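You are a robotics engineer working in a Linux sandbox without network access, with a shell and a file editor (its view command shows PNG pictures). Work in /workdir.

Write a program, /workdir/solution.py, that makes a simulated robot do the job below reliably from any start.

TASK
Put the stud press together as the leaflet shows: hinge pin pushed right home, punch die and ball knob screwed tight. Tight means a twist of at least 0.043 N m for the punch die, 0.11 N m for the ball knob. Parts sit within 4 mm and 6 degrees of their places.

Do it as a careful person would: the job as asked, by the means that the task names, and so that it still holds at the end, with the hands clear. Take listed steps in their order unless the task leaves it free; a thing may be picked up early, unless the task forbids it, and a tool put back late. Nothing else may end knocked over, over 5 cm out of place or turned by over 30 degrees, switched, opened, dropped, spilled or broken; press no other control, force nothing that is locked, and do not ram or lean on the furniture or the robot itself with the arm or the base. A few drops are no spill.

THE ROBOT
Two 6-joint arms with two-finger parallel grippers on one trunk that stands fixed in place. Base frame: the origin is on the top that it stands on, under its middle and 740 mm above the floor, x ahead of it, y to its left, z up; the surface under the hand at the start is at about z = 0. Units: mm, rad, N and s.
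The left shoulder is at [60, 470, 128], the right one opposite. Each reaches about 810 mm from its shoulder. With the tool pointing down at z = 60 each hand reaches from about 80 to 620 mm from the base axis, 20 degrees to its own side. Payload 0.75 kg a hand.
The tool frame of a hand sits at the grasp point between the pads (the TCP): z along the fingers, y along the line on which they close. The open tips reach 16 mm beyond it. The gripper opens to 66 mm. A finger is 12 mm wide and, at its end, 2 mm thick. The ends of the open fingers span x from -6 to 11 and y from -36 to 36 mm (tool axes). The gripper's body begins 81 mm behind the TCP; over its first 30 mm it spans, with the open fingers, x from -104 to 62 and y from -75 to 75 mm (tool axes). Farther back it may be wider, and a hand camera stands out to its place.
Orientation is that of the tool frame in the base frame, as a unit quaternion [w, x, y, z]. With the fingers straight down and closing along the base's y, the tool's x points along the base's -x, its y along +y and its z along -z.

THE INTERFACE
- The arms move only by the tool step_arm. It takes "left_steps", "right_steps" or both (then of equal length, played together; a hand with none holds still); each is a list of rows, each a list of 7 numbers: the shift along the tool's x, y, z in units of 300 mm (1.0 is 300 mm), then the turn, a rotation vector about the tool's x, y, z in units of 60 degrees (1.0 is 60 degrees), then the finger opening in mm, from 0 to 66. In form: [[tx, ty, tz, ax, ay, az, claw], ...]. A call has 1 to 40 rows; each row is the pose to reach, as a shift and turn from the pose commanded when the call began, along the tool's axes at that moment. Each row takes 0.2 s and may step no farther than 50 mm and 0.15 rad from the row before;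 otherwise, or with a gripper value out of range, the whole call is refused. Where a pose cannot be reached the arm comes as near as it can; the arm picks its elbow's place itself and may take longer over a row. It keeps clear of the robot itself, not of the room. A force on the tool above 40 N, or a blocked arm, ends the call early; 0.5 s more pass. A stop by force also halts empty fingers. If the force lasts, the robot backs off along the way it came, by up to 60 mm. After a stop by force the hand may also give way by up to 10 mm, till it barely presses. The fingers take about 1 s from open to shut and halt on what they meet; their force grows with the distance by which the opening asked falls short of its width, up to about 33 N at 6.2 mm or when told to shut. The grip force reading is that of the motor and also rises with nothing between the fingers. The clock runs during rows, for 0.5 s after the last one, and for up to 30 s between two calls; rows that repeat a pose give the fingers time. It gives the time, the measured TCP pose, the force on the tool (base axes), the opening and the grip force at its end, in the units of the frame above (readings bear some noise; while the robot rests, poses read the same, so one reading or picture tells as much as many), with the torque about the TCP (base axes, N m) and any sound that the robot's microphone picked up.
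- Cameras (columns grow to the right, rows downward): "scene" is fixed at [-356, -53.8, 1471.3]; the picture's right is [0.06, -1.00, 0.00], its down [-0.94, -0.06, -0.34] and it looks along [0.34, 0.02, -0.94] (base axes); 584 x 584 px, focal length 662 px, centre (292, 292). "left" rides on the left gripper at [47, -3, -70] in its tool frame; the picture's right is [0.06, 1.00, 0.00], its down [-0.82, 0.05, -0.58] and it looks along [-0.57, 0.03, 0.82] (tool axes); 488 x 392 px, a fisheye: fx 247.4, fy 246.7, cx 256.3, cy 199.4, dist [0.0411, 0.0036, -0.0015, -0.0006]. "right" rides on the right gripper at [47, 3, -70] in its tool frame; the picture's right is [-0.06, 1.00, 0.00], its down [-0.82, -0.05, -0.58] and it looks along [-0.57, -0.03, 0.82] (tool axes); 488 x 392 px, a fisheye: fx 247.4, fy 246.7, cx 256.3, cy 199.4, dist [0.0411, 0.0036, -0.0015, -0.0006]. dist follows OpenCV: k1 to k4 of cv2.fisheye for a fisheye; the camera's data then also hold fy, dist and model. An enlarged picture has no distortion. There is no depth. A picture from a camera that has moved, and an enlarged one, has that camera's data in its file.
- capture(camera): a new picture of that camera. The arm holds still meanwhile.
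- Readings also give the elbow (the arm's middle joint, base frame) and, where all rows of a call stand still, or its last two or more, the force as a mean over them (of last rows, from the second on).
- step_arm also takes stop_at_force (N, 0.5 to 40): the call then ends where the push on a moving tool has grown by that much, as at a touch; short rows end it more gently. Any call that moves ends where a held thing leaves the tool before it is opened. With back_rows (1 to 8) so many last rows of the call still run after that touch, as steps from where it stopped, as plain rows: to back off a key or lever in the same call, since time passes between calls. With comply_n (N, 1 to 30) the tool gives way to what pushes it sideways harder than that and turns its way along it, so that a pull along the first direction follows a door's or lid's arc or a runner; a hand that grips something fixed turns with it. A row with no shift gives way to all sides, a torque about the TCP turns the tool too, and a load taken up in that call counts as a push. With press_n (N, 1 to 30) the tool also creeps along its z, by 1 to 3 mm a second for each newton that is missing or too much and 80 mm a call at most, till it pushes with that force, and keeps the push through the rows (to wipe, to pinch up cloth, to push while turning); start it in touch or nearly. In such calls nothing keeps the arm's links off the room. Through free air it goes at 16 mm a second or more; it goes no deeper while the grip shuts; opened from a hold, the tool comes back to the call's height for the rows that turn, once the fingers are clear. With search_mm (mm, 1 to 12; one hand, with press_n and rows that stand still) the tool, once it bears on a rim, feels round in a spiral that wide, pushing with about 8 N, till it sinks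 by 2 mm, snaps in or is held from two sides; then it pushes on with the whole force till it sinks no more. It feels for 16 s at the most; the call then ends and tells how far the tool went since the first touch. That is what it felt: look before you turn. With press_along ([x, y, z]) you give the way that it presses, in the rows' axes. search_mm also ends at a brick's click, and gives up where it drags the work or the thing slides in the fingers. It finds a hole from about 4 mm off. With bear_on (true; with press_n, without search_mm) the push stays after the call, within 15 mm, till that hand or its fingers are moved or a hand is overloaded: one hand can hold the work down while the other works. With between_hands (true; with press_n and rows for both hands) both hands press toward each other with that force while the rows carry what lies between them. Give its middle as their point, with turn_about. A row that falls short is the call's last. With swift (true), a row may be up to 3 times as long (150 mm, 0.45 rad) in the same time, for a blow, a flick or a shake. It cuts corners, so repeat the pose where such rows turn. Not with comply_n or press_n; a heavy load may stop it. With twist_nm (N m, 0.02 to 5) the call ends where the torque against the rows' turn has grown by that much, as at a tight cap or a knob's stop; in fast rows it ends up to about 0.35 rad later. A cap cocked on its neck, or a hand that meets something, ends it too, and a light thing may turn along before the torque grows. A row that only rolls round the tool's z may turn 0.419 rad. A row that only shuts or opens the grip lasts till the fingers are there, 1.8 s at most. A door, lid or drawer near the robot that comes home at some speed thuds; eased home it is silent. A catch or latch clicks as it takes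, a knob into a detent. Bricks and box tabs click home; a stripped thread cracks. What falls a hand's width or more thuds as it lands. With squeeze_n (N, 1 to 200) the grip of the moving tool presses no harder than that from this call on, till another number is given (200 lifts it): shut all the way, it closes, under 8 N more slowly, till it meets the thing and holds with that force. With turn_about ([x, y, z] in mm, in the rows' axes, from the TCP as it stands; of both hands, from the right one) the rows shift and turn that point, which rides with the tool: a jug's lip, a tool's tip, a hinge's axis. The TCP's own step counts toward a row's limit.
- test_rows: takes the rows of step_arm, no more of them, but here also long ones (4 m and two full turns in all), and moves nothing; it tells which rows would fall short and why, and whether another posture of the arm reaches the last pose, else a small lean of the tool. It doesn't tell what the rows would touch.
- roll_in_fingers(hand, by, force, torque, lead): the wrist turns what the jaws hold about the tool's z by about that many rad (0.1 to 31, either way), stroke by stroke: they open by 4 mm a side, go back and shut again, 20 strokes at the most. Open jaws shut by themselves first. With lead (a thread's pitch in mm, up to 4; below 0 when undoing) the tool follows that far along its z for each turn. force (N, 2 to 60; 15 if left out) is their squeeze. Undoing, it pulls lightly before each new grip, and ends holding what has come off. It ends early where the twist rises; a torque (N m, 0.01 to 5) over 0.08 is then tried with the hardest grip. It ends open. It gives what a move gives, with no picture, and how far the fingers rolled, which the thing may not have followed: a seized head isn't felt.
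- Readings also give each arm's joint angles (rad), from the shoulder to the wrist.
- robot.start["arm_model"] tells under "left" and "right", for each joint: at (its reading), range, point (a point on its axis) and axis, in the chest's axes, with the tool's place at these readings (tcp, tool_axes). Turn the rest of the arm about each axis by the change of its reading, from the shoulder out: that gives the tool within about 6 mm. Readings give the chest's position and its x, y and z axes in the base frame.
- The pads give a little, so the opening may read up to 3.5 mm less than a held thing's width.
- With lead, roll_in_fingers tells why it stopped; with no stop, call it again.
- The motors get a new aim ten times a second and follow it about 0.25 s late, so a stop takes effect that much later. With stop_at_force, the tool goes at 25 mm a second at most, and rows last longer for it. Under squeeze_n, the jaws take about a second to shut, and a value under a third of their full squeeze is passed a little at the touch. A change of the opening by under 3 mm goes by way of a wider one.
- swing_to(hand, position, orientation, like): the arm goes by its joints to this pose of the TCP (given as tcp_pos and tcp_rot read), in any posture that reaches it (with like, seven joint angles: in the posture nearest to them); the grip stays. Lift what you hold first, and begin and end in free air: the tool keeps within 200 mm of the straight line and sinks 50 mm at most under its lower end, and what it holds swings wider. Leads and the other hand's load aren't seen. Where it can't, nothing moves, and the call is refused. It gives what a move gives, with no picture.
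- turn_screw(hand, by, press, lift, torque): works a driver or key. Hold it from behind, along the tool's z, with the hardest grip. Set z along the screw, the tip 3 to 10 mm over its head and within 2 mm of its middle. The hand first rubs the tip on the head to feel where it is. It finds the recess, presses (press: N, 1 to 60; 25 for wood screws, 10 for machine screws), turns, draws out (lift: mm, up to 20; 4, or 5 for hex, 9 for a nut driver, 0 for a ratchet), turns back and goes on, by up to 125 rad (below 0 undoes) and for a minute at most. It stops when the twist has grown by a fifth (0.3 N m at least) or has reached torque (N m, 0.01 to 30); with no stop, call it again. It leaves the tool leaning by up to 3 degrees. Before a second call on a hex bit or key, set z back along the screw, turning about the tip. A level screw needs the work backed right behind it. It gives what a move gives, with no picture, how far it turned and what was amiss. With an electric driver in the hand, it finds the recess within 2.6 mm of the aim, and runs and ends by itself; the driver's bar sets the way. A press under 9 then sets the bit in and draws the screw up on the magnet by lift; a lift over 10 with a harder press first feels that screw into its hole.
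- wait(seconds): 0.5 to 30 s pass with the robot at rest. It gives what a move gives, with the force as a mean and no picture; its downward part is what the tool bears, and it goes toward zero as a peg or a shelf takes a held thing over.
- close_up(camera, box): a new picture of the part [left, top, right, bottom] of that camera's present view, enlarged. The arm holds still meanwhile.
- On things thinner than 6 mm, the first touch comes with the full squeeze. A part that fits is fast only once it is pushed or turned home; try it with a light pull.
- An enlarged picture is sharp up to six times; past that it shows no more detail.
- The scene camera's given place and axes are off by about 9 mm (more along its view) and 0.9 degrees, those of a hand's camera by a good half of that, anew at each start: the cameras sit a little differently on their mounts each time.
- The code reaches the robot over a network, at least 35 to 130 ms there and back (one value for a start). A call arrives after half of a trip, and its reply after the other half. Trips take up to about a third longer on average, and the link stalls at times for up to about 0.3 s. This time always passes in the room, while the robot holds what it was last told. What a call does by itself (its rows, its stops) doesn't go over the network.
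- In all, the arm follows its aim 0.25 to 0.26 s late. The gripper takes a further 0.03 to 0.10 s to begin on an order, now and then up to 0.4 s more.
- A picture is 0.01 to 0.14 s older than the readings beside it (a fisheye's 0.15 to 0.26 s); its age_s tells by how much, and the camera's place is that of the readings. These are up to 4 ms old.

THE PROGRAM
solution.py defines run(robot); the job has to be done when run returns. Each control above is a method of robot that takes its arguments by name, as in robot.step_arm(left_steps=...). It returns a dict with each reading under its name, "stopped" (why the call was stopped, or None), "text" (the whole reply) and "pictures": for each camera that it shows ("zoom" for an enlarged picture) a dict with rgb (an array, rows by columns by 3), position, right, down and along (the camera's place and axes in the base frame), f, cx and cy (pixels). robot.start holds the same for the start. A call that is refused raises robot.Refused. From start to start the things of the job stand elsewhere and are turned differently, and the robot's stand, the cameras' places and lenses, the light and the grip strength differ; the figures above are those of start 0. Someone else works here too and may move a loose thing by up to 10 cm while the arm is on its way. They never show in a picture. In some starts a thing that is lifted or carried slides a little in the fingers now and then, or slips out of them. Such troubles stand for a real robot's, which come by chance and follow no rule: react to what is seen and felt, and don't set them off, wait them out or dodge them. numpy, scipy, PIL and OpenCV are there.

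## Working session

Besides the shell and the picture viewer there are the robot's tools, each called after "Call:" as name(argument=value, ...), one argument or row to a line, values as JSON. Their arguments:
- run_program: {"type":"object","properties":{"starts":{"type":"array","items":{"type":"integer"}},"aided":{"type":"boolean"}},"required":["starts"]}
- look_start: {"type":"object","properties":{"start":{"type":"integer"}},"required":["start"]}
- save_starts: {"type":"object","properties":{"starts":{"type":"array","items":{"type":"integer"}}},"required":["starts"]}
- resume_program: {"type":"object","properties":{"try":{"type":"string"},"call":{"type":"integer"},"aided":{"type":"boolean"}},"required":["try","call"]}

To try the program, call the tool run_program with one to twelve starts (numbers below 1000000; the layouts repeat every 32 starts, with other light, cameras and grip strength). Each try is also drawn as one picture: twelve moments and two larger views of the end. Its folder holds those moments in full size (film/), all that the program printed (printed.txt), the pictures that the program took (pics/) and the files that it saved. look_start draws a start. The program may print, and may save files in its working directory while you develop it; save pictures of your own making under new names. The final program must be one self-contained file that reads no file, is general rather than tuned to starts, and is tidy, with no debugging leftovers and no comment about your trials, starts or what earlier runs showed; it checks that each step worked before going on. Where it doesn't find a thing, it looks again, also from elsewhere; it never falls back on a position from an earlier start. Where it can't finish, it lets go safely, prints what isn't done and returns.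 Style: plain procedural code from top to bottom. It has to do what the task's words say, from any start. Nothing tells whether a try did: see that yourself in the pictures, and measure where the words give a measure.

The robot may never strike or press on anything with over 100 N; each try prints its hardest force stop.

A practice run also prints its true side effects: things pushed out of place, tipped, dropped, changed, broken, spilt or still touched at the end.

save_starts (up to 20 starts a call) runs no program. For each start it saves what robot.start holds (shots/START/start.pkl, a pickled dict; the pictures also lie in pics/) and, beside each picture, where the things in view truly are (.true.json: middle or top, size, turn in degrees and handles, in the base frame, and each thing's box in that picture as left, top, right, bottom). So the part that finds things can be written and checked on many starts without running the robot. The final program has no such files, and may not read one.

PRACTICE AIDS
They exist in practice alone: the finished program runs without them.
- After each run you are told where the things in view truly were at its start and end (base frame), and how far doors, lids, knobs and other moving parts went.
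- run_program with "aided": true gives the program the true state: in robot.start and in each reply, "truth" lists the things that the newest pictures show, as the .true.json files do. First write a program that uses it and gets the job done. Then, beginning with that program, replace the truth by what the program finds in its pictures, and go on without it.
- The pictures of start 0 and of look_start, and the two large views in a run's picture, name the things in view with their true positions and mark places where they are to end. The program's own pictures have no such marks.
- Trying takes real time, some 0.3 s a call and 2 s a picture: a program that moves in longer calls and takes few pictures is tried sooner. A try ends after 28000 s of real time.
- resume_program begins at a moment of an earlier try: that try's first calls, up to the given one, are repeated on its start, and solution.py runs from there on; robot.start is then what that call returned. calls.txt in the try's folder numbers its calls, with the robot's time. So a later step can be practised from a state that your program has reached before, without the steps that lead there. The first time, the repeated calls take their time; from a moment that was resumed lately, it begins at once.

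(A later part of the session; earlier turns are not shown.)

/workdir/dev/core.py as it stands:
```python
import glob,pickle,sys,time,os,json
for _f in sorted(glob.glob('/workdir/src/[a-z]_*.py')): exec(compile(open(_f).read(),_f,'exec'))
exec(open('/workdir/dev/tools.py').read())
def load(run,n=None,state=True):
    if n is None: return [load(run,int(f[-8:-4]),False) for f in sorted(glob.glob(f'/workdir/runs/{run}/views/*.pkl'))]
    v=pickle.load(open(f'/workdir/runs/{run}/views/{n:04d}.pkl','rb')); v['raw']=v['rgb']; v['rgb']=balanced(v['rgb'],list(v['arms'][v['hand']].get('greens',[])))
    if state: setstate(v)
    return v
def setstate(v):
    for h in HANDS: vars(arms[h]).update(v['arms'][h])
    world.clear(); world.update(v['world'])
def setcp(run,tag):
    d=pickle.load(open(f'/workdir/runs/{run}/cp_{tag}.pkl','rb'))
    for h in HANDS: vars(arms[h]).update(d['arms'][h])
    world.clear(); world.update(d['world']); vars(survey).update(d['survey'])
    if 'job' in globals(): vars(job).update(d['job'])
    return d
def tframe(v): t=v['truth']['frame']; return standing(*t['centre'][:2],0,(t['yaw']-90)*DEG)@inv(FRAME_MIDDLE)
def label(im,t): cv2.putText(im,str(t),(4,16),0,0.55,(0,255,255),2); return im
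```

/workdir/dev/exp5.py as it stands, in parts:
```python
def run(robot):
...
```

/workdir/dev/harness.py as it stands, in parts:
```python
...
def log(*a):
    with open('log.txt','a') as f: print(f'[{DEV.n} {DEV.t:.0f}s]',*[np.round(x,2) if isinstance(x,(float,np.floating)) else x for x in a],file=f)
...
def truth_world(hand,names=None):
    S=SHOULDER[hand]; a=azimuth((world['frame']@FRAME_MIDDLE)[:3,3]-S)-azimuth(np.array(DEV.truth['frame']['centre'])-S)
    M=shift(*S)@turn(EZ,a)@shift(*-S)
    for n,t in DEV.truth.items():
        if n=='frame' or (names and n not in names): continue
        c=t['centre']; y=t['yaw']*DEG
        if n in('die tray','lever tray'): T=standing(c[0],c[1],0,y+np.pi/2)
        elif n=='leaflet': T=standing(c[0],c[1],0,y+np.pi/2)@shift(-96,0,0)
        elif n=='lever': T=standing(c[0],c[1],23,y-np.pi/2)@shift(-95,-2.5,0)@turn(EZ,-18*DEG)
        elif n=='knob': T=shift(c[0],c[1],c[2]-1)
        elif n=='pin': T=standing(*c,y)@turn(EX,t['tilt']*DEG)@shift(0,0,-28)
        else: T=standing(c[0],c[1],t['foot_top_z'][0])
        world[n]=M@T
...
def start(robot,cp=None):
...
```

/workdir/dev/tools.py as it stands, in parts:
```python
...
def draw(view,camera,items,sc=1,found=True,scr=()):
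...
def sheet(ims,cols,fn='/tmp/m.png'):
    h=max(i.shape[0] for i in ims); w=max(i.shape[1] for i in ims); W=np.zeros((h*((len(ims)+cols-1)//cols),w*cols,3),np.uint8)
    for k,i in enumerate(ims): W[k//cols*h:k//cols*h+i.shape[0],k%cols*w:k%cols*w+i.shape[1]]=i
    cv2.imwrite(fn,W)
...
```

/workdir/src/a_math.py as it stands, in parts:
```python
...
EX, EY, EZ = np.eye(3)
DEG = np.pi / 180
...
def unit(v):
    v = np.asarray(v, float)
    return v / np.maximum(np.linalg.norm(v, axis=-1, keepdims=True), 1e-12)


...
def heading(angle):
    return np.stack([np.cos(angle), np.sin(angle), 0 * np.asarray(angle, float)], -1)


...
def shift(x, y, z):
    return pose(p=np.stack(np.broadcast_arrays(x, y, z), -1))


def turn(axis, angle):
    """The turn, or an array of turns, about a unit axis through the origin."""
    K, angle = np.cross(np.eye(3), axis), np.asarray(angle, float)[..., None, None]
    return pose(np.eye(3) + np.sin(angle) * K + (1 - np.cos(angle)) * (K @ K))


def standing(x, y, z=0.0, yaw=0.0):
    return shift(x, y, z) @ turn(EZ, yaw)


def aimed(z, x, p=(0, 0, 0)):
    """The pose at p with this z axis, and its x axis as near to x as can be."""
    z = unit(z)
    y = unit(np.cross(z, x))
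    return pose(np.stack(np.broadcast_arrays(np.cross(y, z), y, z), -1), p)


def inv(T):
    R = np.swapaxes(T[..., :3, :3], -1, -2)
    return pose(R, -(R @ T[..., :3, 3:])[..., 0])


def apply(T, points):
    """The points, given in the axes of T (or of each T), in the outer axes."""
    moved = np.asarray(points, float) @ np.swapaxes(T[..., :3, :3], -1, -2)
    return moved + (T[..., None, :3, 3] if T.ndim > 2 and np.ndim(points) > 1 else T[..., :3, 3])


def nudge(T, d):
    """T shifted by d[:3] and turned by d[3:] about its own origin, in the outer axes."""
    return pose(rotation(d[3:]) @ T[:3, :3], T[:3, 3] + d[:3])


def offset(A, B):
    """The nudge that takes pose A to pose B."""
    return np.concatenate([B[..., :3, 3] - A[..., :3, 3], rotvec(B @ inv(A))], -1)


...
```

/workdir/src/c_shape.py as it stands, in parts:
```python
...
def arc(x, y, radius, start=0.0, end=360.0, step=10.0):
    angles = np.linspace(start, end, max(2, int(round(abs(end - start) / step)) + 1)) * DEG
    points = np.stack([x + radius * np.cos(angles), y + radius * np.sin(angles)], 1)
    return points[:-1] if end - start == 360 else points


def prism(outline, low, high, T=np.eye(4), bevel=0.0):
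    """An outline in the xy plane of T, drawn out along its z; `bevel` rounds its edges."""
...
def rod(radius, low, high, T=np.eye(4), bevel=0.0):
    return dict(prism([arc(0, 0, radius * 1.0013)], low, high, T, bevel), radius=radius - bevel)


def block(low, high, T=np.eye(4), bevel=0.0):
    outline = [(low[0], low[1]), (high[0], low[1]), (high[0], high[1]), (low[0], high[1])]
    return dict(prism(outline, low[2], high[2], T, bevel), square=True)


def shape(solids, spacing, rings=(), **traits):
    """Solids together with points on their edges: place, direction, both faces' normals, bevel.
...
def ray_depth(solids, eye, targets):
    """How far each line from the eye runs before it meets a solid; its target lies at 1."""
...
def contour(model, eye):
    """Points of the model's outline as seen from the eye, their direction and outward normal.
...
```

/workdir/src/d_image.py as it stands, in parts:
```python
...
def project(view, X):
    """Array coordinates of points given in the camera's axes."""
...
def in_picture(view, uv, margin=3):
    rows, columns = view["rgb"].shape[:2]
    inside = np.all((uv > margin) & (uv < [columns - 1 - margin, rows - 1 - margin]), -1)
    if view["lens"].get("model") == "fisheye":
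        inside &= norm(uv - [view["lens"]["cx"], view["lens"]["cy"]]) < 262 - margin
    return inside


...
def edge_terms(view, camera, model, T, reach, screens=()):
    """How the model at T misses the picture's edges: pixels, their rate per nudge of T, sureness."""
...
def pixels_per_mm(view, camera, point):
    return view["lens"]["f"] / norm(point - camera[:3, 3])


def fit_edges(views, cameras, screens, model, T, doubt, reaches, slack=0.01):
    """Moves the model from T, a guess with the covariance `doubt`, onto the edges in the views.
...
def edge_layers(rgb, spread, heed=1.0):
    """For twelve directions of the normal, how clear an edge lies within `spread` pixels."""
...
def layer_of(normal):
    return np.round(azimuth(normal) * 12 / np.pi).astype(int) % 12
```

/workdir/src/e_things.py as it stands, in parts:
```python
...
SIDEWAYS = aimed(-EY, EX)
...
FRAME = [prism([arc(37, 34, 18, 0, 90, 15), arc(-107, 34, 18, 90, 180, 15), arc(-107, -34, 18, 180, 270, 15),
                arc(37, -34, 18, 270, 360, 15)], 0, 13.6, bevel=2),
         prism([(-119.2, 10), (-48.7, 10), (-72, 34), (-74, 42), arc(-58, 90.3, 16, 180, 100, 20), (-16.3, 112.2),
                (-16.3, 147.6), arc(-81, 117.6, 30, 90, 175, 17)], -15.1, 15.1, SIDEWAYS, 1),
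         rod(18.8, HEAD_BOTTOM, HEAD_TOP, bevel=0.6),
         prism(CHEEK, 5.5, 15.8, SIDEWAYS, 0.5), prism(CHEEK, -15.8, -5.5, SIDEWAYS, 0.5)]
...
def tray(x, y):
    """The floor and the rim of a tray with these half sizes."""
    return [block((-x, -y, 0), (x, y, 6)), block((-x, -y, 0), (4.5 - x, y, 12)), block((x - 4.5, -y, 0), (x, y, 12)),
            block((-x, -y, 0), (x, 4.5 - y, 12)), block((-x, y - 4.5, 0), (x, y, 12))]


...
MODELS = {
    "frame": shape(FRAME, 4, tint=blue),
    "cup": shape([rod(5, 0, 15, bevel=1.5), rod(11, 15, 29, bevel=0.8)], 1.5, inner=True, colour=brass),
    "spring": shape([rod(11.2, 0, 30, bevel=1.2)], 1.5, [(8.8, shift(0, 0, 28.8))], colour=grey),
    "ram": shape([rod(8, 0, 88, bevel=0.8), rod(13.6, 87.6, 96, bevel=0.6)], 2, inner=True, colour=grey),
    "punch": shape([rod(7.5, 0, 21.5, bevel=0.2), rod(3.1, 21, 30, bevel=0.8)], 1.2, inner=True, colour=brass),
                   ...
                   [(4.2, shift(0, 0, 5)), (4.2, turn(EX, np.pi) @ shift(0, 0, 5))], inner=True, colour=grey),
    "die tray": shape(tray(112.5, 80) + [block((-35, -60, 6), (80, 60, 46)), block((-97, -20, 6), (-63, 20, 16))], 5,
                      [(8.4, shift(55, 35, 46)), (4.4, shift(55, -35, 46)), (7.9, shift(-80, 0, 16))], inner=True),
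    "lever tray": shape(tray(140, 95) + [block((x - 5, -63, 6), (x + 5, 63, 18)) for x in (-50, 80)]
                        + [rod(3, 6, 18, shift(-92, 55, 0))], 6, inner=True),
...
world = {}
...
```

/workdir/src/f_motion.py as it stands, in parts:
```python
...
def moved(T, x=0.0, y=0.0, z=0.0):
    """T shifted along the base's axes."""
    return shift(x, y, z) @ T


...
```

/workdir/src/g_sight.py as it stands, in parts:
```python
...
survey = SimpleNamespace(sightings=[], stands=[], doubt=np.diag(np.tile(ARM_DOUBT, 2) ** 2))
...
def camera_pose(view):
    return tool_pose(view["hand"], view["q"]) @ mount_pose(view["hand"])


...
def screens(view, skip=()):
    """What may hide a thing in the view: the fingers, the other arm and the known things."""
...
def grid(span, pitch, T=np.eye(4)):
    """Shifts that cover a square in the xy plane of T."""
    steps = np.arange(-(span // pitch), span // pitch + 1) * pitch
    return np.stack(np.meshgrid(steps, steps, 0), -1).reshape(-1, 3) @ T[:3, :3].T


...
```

```bash
cd /workdir
grep -h sweep runs/015_start{8,12}/log.txt | awk '{printf "%s ",$NF}'; echo; cat >> dev/core.py <<'E'
def logged(run):
    V={v['n']:v for v in load(run)}; out={}
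    for l in open(f'/workdir/runs/{run}/log.txt'):
        w=l.split()
        if len(w)>3 and w[3]=='sweep': out.setdefault(w[2],[]).append(V[int(w[0][1:])])
        if len(w)>3 and w[2]=='close': out.setdefault(w[3],[]).append(V[int(w[0][1:])])
    return out
def pic(v,sc=1,t=''): return label(cv2.resize(np.clip(v['rgb'],0,255).astype(np.uint8)[...,::-1].copy(),None,fx=sc,fy=sc,interpolation=cv2.INTER_AREA),t)
E
cat > /tmp/a.py <<'E'
exec(open('/workdir/dev/core.py').read())
ims=[pic(v,.5,'8') for v in logged('015_start8')['left']][:6]
for s in (5,6,8,11,12,13,14,0,7): ims+=[pic(v,.5,s) for v in logged(f'015_start{s}')['pin']]
sheet(ims,6)
E
python3 /tmp/a.py
```

```text
1.0 0.47 0.21 0.12 0.08 0.02 0.0 0.0 1.0 0.44 0.2 0.13 0.06 0.02 1.0 0.51 0.28 0.17 0.09 0.03 0.02 0.01 1.0 0.5 0.29 0.17 0.1 0.05 
```

View /tmp/m.png

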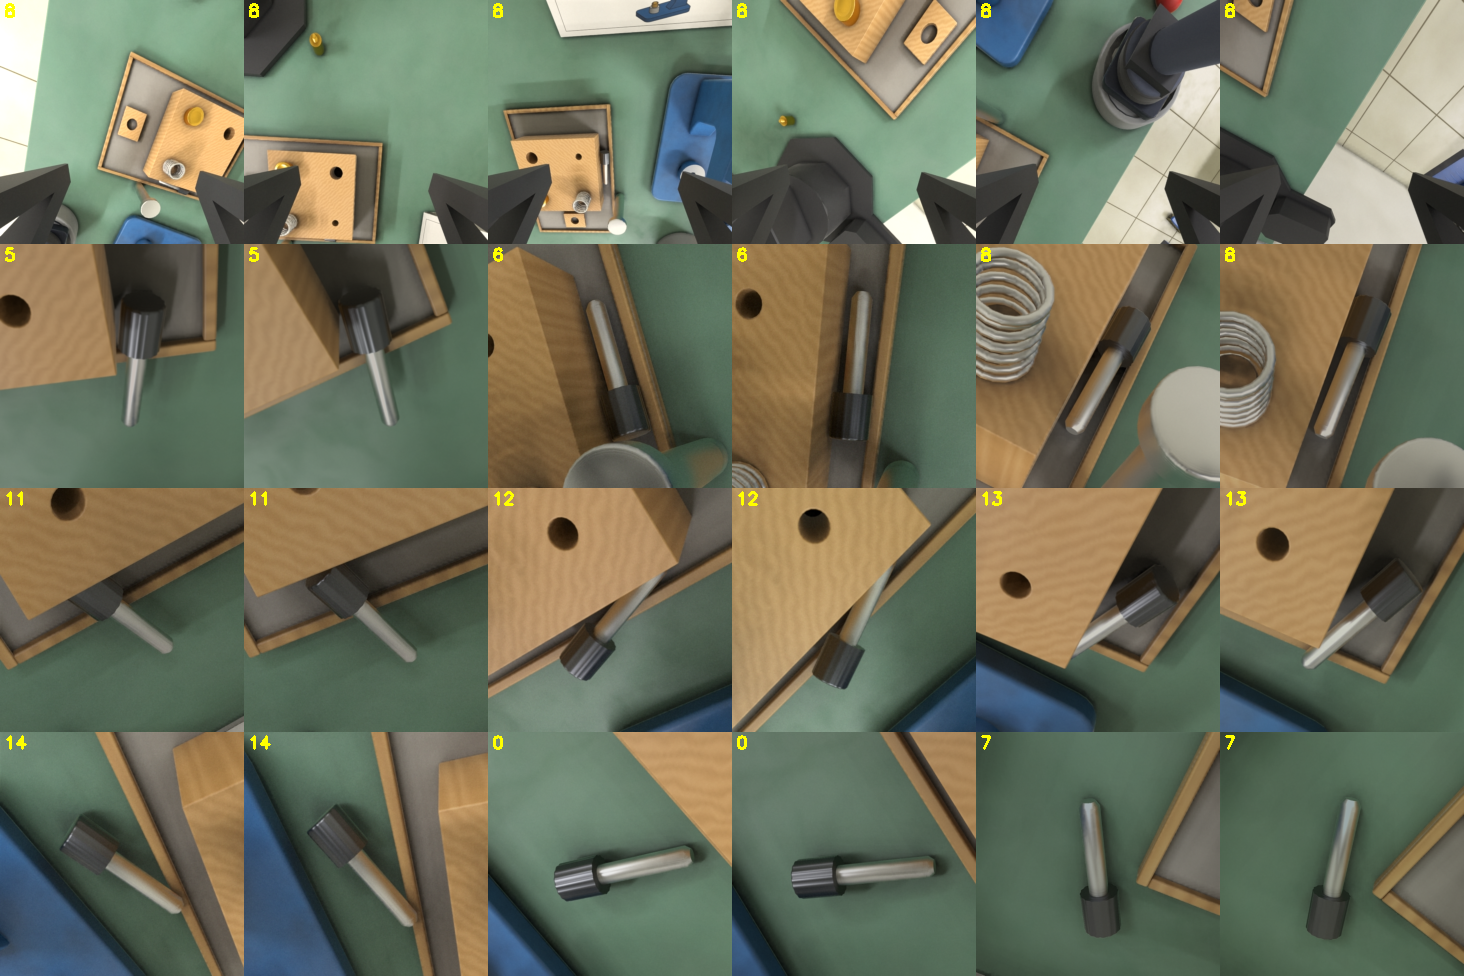

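```bash
cd /workdir && cat >> src/h_search.py <<'E'


def outline_match(view, camera, solids, model, T, shifts, mm):
    """For T moved by each shift: the sum of the edges within so many mm of its outline, and their count."""
    eye, back = camera[:3, 3], inv(camera)
    scale = min(1.0, round(2 / (mm * pixels_per_mm(view, camera, apply(T, model["middle"]))), 1) or 0.1)
    if scale not in view.setdefault("layers", {}):
        small = cv2.resize(view["rgb"], None, fx=scale, fy=scale, interpolation=cv2.INTER_AREA)
        view["layers"][scale] = edge_layers(small, 2)
    layers = view["layers"][scale]
    points, along, _ = contour(model, apply(inv(T), eye))
    every = len(points) // 120 + 1
    points, along = apply(T, points[::every]), along[::every] @ T[:3, :3].T
    uv = project(view, apply(back, points))
    keep = in_picture(view, uv) & (ray_depth(solids, eye, points) > 0.98)
    layer = (layer_of(project(view, apply(back, points + along)) - uv)[keep] + 6) % 12
    uv = project(view, apply(back, (points[keep] + shifts[:, None]).reshape(-1, 3))).reshape(len(shifts), -1, 2)
    at = np.clip((uv + 0.5) * scale, 0, np.array(layers.shape[:0:-1]) - 1).astype(int)
    return np.sum(layers[layer, at[..., 1], at[..., 0]], 1), keep.sum()


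def home_in(name, views, guesses, shifts, doubt, cameras=None, slack=1.0):
    """Fits a thing in the views, from the best of all guesses and shifts. Returns its pose and the share found."""
    model, cameras = MODELS[name], cameras or [camera_pose(view) for view in views]
    solids, starts = [screens(view, [name]) for view in views], []
    for T in guesses:
        sums, counts = zip(*(outline_match(*seen, model, T, shifts, 1.6) for seen in zip(views, cameras, solids)))
        scores = np.sum(sums, 0) / (sum(counts) + 20)
        starts.append((scores.max(), moved(T, *shifts[scores.argmax()])))
    fits = [fit_edges(views, cameras, solids, model, T, doubt, (2.5, 1.8, 1.2, 0.8, 0.6), slack)
            for _, T in sorted(starts, key=lambda start: -start[0])[:3]]
    T, _, share = max(fits, key=lambda fit: fit[2])
    return T, share
E
cat > dev/dimfit.py <<'E'
exec(open('/workdir/dev/core.py').read())
def dimfit(views,make,p0,T,doubt,sig=None,slack=0.8,sc=1,skip=(),reaches=(2,1.5,1,.8,.6),cams=None,quiet=False):
    from scipy.spatial import cKDTree
    p=np.array(p0,float); cams=cams or [camera_pose(v) for v in views]; S=[screens(v,skip) for v in views]; T0=T
    sig=np.ones(len(p))*1.5 if sig is None else np.array(sig,float); K=len(views); own=np.zeros((K,3))
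    for reach in reaches:
        m=make(*p); n=len(p); N=n+6+3*K; ms=[make(*(p+.1*np.eye(n)[j])) for j in range(n)]
        A=np.diag(np.r_[1/sig**2,[0]*6,[slack**-2]*3*K]); A[n:n+6,n:n+6]=np.linalg.inv(doubt); b=A@np.r_[np.array(p0)-p,offset(T,T0),-own.ravel()]; rs=[]
        for k,(v,c) in enumerate(zip(views,cams)):
            Tk=shift(*own[k])@T; scale=pixels_per_mm(v,c,apply(T,m['middle'])); px=int(np.clip(reach*scale,2,24)+.5)
            miss,rate,sure,e=edge_terms(v,c,m,Tk,px,S[k])
            if len(miss)<5: continue
            def cont(mm):
                P,al,out=contour(mm,apply(inv(Tk),c[:3,3])); X=inv(c)@Tk
                uv=project(v,apply(X,P)); run=project(v,apply(X,P+.1*al))-uv; st=project(v,apply(X,P+.1*out))-uv
                nn=unit(np.stack([-run[:,1],run[:,0]],1)); nn*=np.sign((nn*st).sum(1))[:,None]; return uv,nn
            uv,nn=cont(m); i0=cKDTree(uv).query(e)[1]; u0,n0=uv[i0],nn[i0]; J=np.zeros((len(miss),N))
            for j in range(n):
                u1,n1=cont(ms[j]); i1=cKDTree(np.hstack([u1,n1*20])).query(np.hstack([u0,n0*20]))[1]
                J[:,j]=((u1[i1]-u0)*n1[i1]).sum(1)/.1
            ok=np.abs(J).max(1)<1.6*scale
            J[:,n:n+6]=rate; J[:,n+6+3*k:n+9+3*k]=rate[:,:3]; w=ok*sure/(1+(miss/(px/3))**2)**1.5; w*=min(1,60/(w.sum()+1e-9))
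            A+=(J*w[:,None]).T@J; b+=J.T@(w*miss); rs.append(round(float(np.sqrt((w*miss**2).sum()/(w.sum()+1e-9))),1))
        x=np.linalg.solve(A,b); p+=x[:n]; T=nudge(T,x[n:n+6]); own+=x[n+6:].reshape(-1,3)
    if not quiet: print('p',p,'rms',rs,'T',T[:3,3],T[:3,2],'own',np.abs(own).max().round(1))
    m=make(*p); return [draw(v,c,[(m,shift(*own[k])@T)],sc,scr=S[k]) for k,(v,c) in enumerate(zip(views,cams))],T,p
def rough(d,n):
    tr='lever tray' if n in('knob','lever') else 'die tray'; t=d['truth'][n]; c=np.array(t['centre'])+np.append(world[tr][:2,3]-d['truth'][tr]['centre'][:2],0); y=t['yaw']*DEG
    if n=='lever': return standing(c[0],c[1],23,y-np.pi/2)@shift(-95,-2.5,0)@turn(EZ,-18*DEG)
    if n=='knob': return shift(c[0],c[1],c[2]-1)
    if n=='pin': return standing(*c,y)@turn(EX,t['tilt']*DEG)@shift(0,0,-28)
    return standing(c[0],c[1],t['foot_top_z'][0])
UP=np.diag([6,6,1,1e-3,1e-3,1e-3])**2; FLAT=np.diag([6,6,1,3e-3,3e-3,.1])**2; FREE=np.diag([6,6,4,.15,.15,.15])**2
E
cat > /tmp/a.py <<'E'
exec(open('/workdir/dev/dimfit.py').read())
MK=dict(punch=(lambda r,R,h,H:shape([rod(R,0,h,bevel=.2),rod(r,h-.5,H,bevel=.8)],1.2,inner=True),[3.1,7.5,21.5,30],UP),
 pin=(lambda r,R,h,H:shape([rod(r,0,h+1,bevel=2),rod(R,h,H,bevel=.6)],1.5,inner=True),[3.9,7.9,39,56],FREE),
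 ram=(lambda r,R,h,H:shape([rod(r,0,h+.4,bevel=.8),rod(R,h,H,bevel=.6)],2,inner=True),[8,13.6,87.6,96],UP),
 spring=(lambda r,R,H:shape([rod(R,0,H,bevel=1.2)],1.5,[(r,shift(0,0,H-1.2))]),[8.8,11.2,30],UP),
 cup=(lambda R,H:shape([rod(R,15,H,bevel=.8)],1.5,inner=True),[11,29],UP),
 knob=(lambda r:shape([rod(r,-r,r,bevel=r-.01)],2,tint=red),[16.6],UP))
ims=[]; P={}
for s in (0,5,7,10,11,14):
    d=setcp(f'015_start{s}','seen'); G=logged(f'015_start{s}')
    for n,(mk,p0,D) in MK.items():
        T,sh=home_in(n,G[n],[rough(d,n)],grid(10,1.5),D); i,T,p=dimfit(G[n],mk,p0,T,D,quiet=True); P.setdefault(n,[]).append(np.r_[p,sh,T[2,3]-rough(d,n)[2,3]])
        if s in(5,10): ims+=[cv2.resize(k[94:394,94:394],None,fx=.9,fy=.9) for k in i]
for n in P: print(n,np.median(P[n],0),np.std(P[n],0),np.array(P[n])[:,-2])
sheet(ims,6)
E
python3 /tmp/a.py
```

```text
punch [ 2.91  7.59 19.82 28.73  0.7  -0.14] [0.07 0.05 0.82 1.27 0.04 0.6 ] [0.67 0.73 0.69 0.71 0.71 0.6 ]
pin [ 3.74  7.78 38.65 56.41  0.6  -1.89] [0.44 0.36 0.21 0.45 0.19 2.93] [0.23 0.58 0.62 0.69 0.67 0.26]
ram [ 8.05 13.6  87.54 95.53  0.86 -1.2 ] [0.1  0.04 0.52 0.58 0.16 0.62] [0.85 0.59 0.87 0.91 0.88 0.49]
spring [ 8.94 11.24 28.91  0.68 -0.53] [0.02 0.11 0.45 0.06 0.64] [0.69 0.67 0.76 0.71 0.65 0.58]
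cup [11.   28.72  0.9  -0.94] [0.04 0.12 0.04 0.35] [0.89 0.82 0.96 0.92 0.91 0.88]
knob [16.35  0.51 -0.05] [0.15 0.11 0.1 ] [0.75 0.5  0.58 0.38 0.51 0.49]
```

View /tmp/m.png

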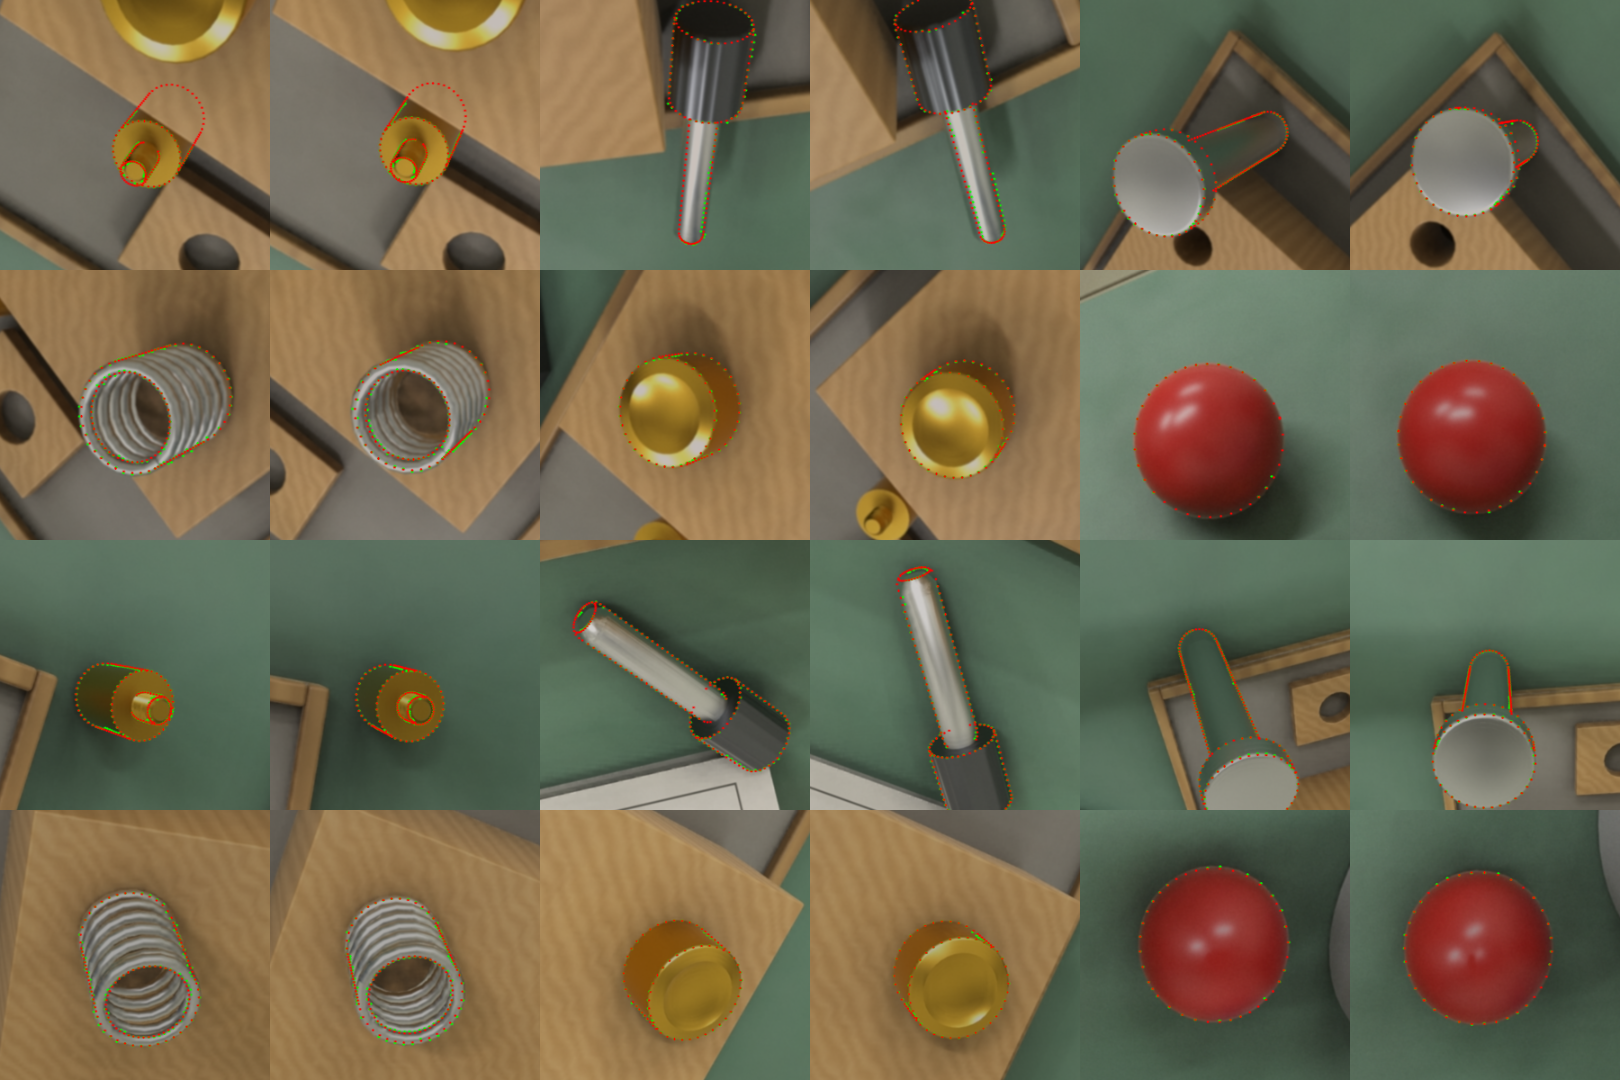

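```bash
cd /workdir && cat > /tmp/a.py <<'E'
exec(open('/workdir/dev/dimfit.py').read())
def lever(r,bx,ex,ey,w,ang,ix,L,th,rs):
    S=shift(ex,ey,0)@aimed(heading(ang*DEG),EZ); n=heading((ang+90)*DEG)[:2]; e=np.array([ex,ey])
    return shape([prism([arc(0,0,r,90,270,15),(bx,-r),e-w*n,e+w*n,(ix,r)],-th,th),rod(rs,-1,L,S,1)],3,[(4.2,shift(0,0,th)),(4.2,turn(EX,np.pi)@shift(0,0,th))],inner=True)
p0=[10.4,81,185,57.5,6.6,28,76,11,5,4]
d=setcp('012_start2','cal'); v=[load('013_start2',k) for k in (73,75,76,78,80,81,86,89,68,70,71)]
MODELS['lever']=lever(*p0); T,sh=home_in('lever',[v[0],v[3],v[7]],[world['lever']@turn(EZ,a*DEG) for a in range(-6,7)],grid(16,1.5),FLAT); print(sh)
i,T,p=dimfit(v,lever,p0,T,FLAT,skip=['lever','lever tray'],reaches=(4,3,2,1.5,1,.8,.6),sig=[1,3,3,3,1,2,3,2,.5,.5]); ims=i[:6]+i[8:]
for s in (0,5,7,10,11):
    d=setcp(f'015_start{s}','seen'); G=logged(f'015_start{s}')
    T,sh=home_in('lever',G['lever'],[rough(d,'lever')@turn(EZ,a*DEG) for a in range(-6,7)],grid(16,1.5),FLAT); i,T,p=dimfit(G['lever'],lever,p,T,FLAT,sig=[1,3,3,3,1,2,3,2,.5,.5])
    print(sh,offset(rough(d,'lever'),T))
def dt(x,y,w,h,x0,x1,by,H,s0,s1,sy,sh): return shape([block((-x,-y,0),(x,y,6)),block((-x,-y,0),(w-x,y,h)),block((x-w,-y,0),(x,y,h)),block((-x,-y,0),(x,w-y,h)),block((-x,y-w,0),(x,y,h)),block((x0,-by,6),(x1,by,H)),block((s0,-sy,6),(s1,sy,sh))],5,inner=True)
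def lt(x,y,w,h,a,b,ry,rw,rh): return shape([block((-x,-y,0),(x,y,6)),block((-x,-y,0),(w-x,y,h)),block((x-w,-y,0),(x,y,h)),block((-x,-y,0),(x,w-y,h)),block((-x,y-w,0),(x,y,h))]+[block((u-rw,-ry,6),(u+rw,ry,rh)) for u in (a,b)],6,inner=True)
for s in (5,7,10,11):
    d=setcp(f'015_start{s}','seen'); G=logged(f'015_start{s}')
    i,T,p=dimfit(G['left']+G['punch']+G['cup'],dt,[112.5,80,4.5,12,-35,80,60,46,-97,-63,20,16],world['die tray'],FLAT,skip=['die tray'],reaches=(3,2,1.5,1,1))
    i2,T,p=dimfit(G['right']+G['lever'],lt,[140,95,4.5,12,-50,80,63,5,18],world['lever tray'],FLAT,skip=['lever tray'],reaches=(3,2,1.5,1,1))
sheet([cv2.resize(k,None,fx=.8,fy=.8) for k in ims+[i[0],i[-1],i2[-1]]],4)
E
python3 /tmp/a.py
```

```text
0.7304964539007093
p [ 10.03  80.32 185.45  62.84   7.02  29.88  74.56  10.82   5.01   3.88] rms [0.2, 0.3, 0.3, 0.3, 0.4, 0.4, 0.2, 0.3, 0.2, 0.2, 0.4] T [ 276.52 -180.47   22.35] [-0.  0.  1.] own 1.2
p [  9.95  81.47 184.34  66.14   7.08  29.76  74.05  10.93   5.03   3.53] rms [0.3, 0.3] T [ 223.31 -155.27   24.83] [ 0. -0.  1.] own 0.4
0.7714285714285715 [ 3.22 -0.41  1.83  0.    0.    0.01]
p [  9.87  81.7  184.62  69.75   7.13  29.99  76.01  10.93   4.88   3.36] rms [0.4, 0.4] T [ 293.51 -152.69   24.5 ] [0. 0. 1.] own 0.3
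0.6901140684410646 [ 5.07  0.88  1.5  -0.    0.    0.02]
p [ 10.01  82.23 183.55  72.33   6.79  30.02  76.56  10.93   4.66   3.36] rms [0.3, 0.3] T [ 293.65 -191.03   24.21] [0. 0. 1.] own 0.5
0.786 [ 1.97  2.42  1.21 -0.    0.    0.03]
p [  9.95  83.03 182.43  73.76   6.52  30.    77.07  10.93   4.41   3.36] rms [0.4, 0.4] T [ 287.31 -203.89   24.71] [-0.  0.  1.] own 0.1
0.6090225563909775 [ 3.43  3.08  1.71 -0.   -0.    0.02]
p [ 10.04  82.49 180.2   76.75   6.66  30.    76.21  10.93   4.74   3.36] rms [0.3, 0.3] T [ 286.84 -119.01   24.22] [0. 0. 1.] own 0.5
0.7414448669201521 [ 9.48 -0.71  1.22 -0.    0.    0.02]
p [ 112.29   79.9     4.58   11.13  -34.79   79.76   60.02   46.98 -101.01  -60.83   19.77   14.16] rms [0.3, 0.3, 0.2, 0.2, 0.3, 0.3, 0.3, 0.3, 0.2, 0.3] T [154.37 282.78  -1.6 ] [ 0. -0.  1.] own 1.0
p [141.31  94.49   4.49  10.   -51.32  78.18  61.9    5.42  16.48] rms [0.3, 0.6, 0.4, 0.3, 0.3, 0.4, 0.3, 0.2] T [ 186.46 -172.48    0.43] [ 0. -0.  1.] own 1.6
p [112.25  80.15   4.55   7.83 -35.7   79.88  60.08  44.35 -94.44 -62.16  19.92  10.68] rms [0.3, 0.3, 0.3, 0.5, 0.3, 0.5, 0.3, 0.3, 0.8, 0.8, 0.4, 0.3] T [161.45 207.66   0.44] [ 0. -0.  1.] own 0.8
p [140.03  95.1    4.64  10.23 -50.64  79.38  62.14   4.67  18.  ] rms [0.2, 0.3, 0.2, 0.4, 0.3, 0.3, 0.3, 0.2] T [ 188.34 -206.62   -1.6 ] [0. 0. 1.] own 1.0
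p [112.54  79.81   4.61  10.13 -36.43  79.62  59.84  46.   -95.96 -62.61  19.82  14.41] rms [0.2, 0.3, 0.2, 0.4, 0.3, 0.4, 0.3, 0.4, 0.5, 0.8, 0.4, 0.7] T [162.6  214.8   -1.43] [0. 0. 1.] own 2.3
p [139.83  95.07   4.21  10.37 -50.37  78.87  62.84   4.97  18.72] rms [0.6, 0.6, 0.6, 0.6, 0.6, 0.4, 0.5, 0.6] T [ 186.42 -241.47   -0.25] [-0.01  0.    1.  ] own 0.6
p [112.46  80.     4.51  10.23 -35.23  79.62  60.    46.74 -97.87 -63.84  19.91  12.96] rms [0.2, 0.3, 0.5, 0.3, 0.2, 0.4, 0.3, 0.3, 0.5, 0.4, 0.2, 0.4] T [146.72 272.83  -2.08] [ 0. -0.  1.] own 1.1
p [139.63  94.69   4.48  11.32 -50.12  80.03  61.89   5.11  17.88] rms [0.2, 0.3, 0.2, 0.3, 0.2, 0.3, 0.4] T [ 179.1  -152.89   -0.58] [ 0. -0.  1.] own 1.0
```

View /tmp/m.png

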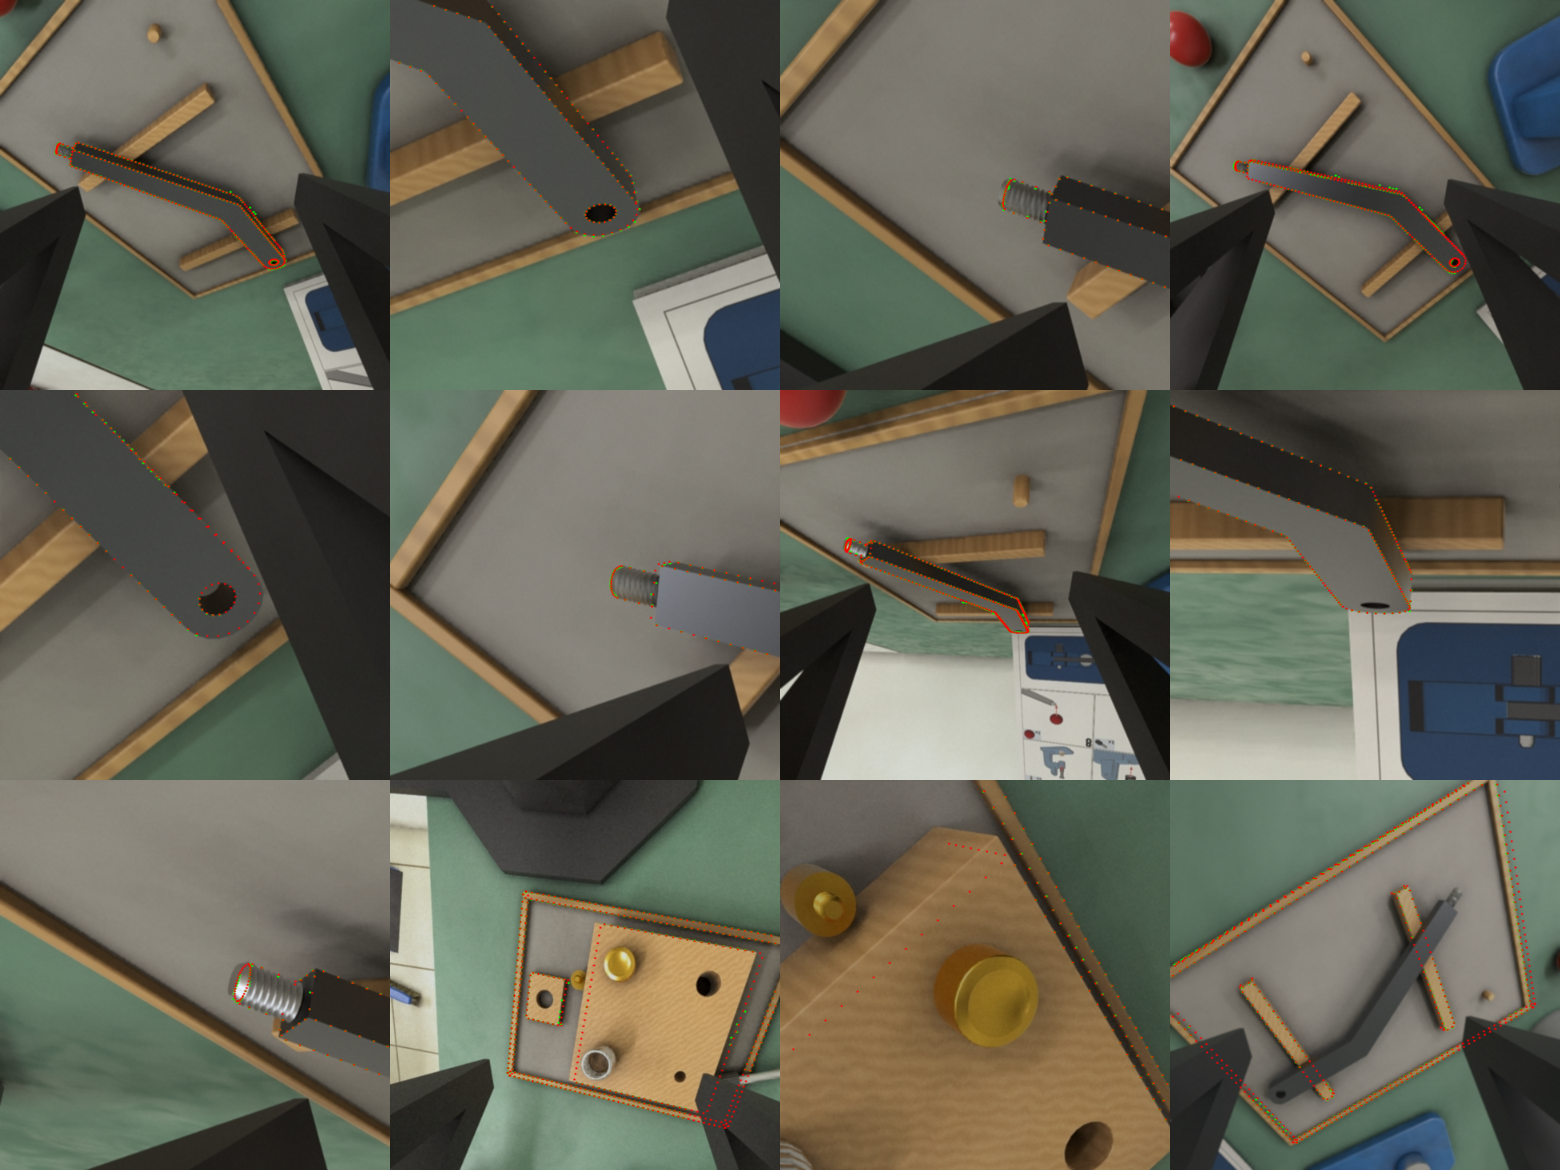

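```bash
cd /workdir && sed -i 's/block((-35, -60, 6), (80, 60, 46)), block((-97, -20, 6), (-63, 20, 16))/block((-40, -60, 6), (80, 60, 46)), block((-95, -20, 6), (-65, 20, 14))/; s/shift(-80, 0, 16)/shift(-80, 0, 14)/; s/, 12)), block((x - 4.5, -y, 0), (x, y, 12))/, 10.5)), block((x - 4.5, -y, 0), (x, y, 10.5))/; s/(x, 4.5 - y, 12)), block((-x, y - 4.5, 0), (x, y, 12))/(x, 4.5 - y, 10.5)), block((-x, y - 4.5, 0), (x, y, 10.5))/; s/-63, 6), (x + 5, 63, 18)/-62, 6), (x + 5, 62, 18)/' src/e_things.py && cat > /tmp/a.py <<'E'
exec(open('/workdir/dev/dimfit.py').read())
def lever(r,bx,by,ex,ey,w,ang,ix,L,th,rs,rh):
    S=shift(ex,ey,0)@aimed(heading(ang*DEG),EZ); n=heading((ang+90)*DEG)[:2]; e=np.array([ex,ey])
    return shape([prism([arc(0,0,r,90,270,15),(bx,-by),e-w*n,e+w*n,(ix,by)],-th,th),rod(rs,-1,L,S,1)],3,[(rh,shift(0,0,th)),(rh,turn(EX,np.pi)@shift(0,0,th))],inner=True)
p0=[10,80.3,10.5,186,61,7,29.5,74.6,11,5,3.9,4.2]; sig=[1,3,1,3,3,1,2,3,2,.5,.5,.5]
d=setcp('012_start2','cal'); v=[load('013_start2',k) for k in (73,75,76,78,80,81,86,89,68,70,71)]
MODELS['lever']=lever(*p0); T,sh=home_in('lever',[v[0],v[3],v[7]],[world['lever']@turn(EZ,a*DEG) for a in range(-6,7)],grid(16,1.5),FLAT); print(sh)
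i,T,p=dimfit(v,lever,p0,T,FLAT,skip=['lever','lever tray'],reaches=(4,3,2,1.5,1,1,.8,.8,.6),sig=sig); ims=[i[2],i[5],i[8]]
for s in (0,5,7,10,11):
    d=setcp(f'015_start{s}','seen'); G=logged(f'015_start{s}')
    T,sh=home_in('lever',G['lever'],[rough(d,'lever')@turn(EZ,a*DEG) for a in range(-6,7)],grid(16,1.5),FLAT); i,T,_=dimfit(G['lever'],lever,p,T,FLAT,sig=sig,reaches=(2,2,1.5,1,1))
ims+=i[:1]
# frame holes
def fr(hx,hz,hr,cr,a,b,ar,at,ah,ro,ht,hb,bo):
    ch=[(-38,146),arc(hx,hz,cr,3,177,15),(-69.4,146)]
    return shape(FRAME[:2]+[rod(ro,hb,ht,bevel=.6),prism(ch,a,b,SIDEWAYS,.5),prism(ch,-b,-a,SIDEWAYS,.5),rod(ar,13,at,bevel=.2)],2.5,[(hr,shift(hx,b,hz)@aimed(EY,EX)),(hr,shift(hx,-b,hz)@aimed(-EY,EX)),(ah,shift(0,0,at)),(bo,shift(0,0,ht))],inner=True)
P=[]
for s in (0,5,6,7,8,10,11,12,13,14):
    d=setcp(f'015_start{s}','cal'); V=load(f'015_start{s}'); vs=[];cs=[]
    for sg in survey.sightings:
        v=[v for v in V if v['hand']==sg['hand'] and np.allclose(v['q'],sg['q'])][0]; vs.append(v); cs.append(world['frame']@inv(sg['pose']))
    i,T,p=dimfit(vs,fr,[-53.7,196.5,4.4,12.6,5.5,15.8,16,35.6,5.5,18.8,148,98,9],world['frame'],np.eye(6)*1e-8,skip=['frame'],cams=cs,slack=.3,reaches=(2.5,2,1.5,1.5),quiet=True); P.append(p)
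print(np.median(P,0),np.std(P,0))
d=setcp('012_start2','cal'); v=[load('013_start2',k) for k in (93,95,97)]+[load('012_start2',54)]
i,T,p=dimfit(v,fr,np.median(P,0),world['frame'],np.eye(6)*1e-8,skip=['frame'],slack=.7,reaches=(2,1.5,1,.8,.6)); ims+=i
sheet([cv2.resize(k,None,fx=.8,fy=.8) for k in ims],4)
E
python3 /tmp/a.py
```

```text
0.7913769123783032
p [ 10.11  80.83  10.03 186.43  63.     7.04  29.98  75.07  10.83   5.02   3.88   4.25] rms [0.2, 0.3, 0.3, 0.3, 0.4, 0.4, 0.2, 0.2, 0.2, 0.2, 0.3] T [ 277.5  -180.57   21.8 ] [0. 0. 1.] own 0.9
p [ 10.12  80.71   9.99 186.55  63.09   7.02  29.78  75.01  11.45   5.01   3.67   4.03] rms [0.2, 0.2] T [ 225.13 -154.24   23.01] [-0.  0.  1.] own 0.2
p [ 10.24  80.86   9.77 186.21  62.96   6.99  30.42  74.71  11.47   4.94   3.6    3.92] rms [0.2, 0.2] T [ 294.71 -152.93   22.89] [-0.  0.  1.] own 0.3
p [ 10.11  80.92   9.97 185.96  62.7    7.01  30.03  75.04  10.82   4.97   3.75   4.2 ] rms [0.2, 0.3] T [ 294.56 -191.24   22.83] [0. 0. 1.] own 0.4
p [ 10.13  81.13   9.88 186.21  62.33   7.01  30.32  75.37  11.76   4.91   3.65   3.97] rms [0.2, 0.2] T [ 288.24 -203.97   23.08] [-0. -0.  1.] own 0.3
p [ 10.18  80.74   9.95 187.09  63.06   7.04  29.8   75.12  10.09   4.84   3.73   3.97] rms [0.2, 0.2] T [ 286.92 -118.37   23.16] [0. 0. 1.] own 0.3
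[-53.58 196.5    4.01  12.95   5.43  15.24  17.68  33.27   5.24  18.84 147.95  98.13   8.37] [0.08 0.1  0.06 0.09 0.08 0.06 0.06 0.1  0.11 0.05 0.1  0.11 0.16]
p [-53.19 195.99   4.01  13.11   5.48  15.28  17.95  33.23   5.44  19.26 147.26  98.32   8.28] rms [0.3, 0.3, 1.1, 0.6] T [260.56  43.36   0.  ] [-0.  0.  1.] own 1.0
```

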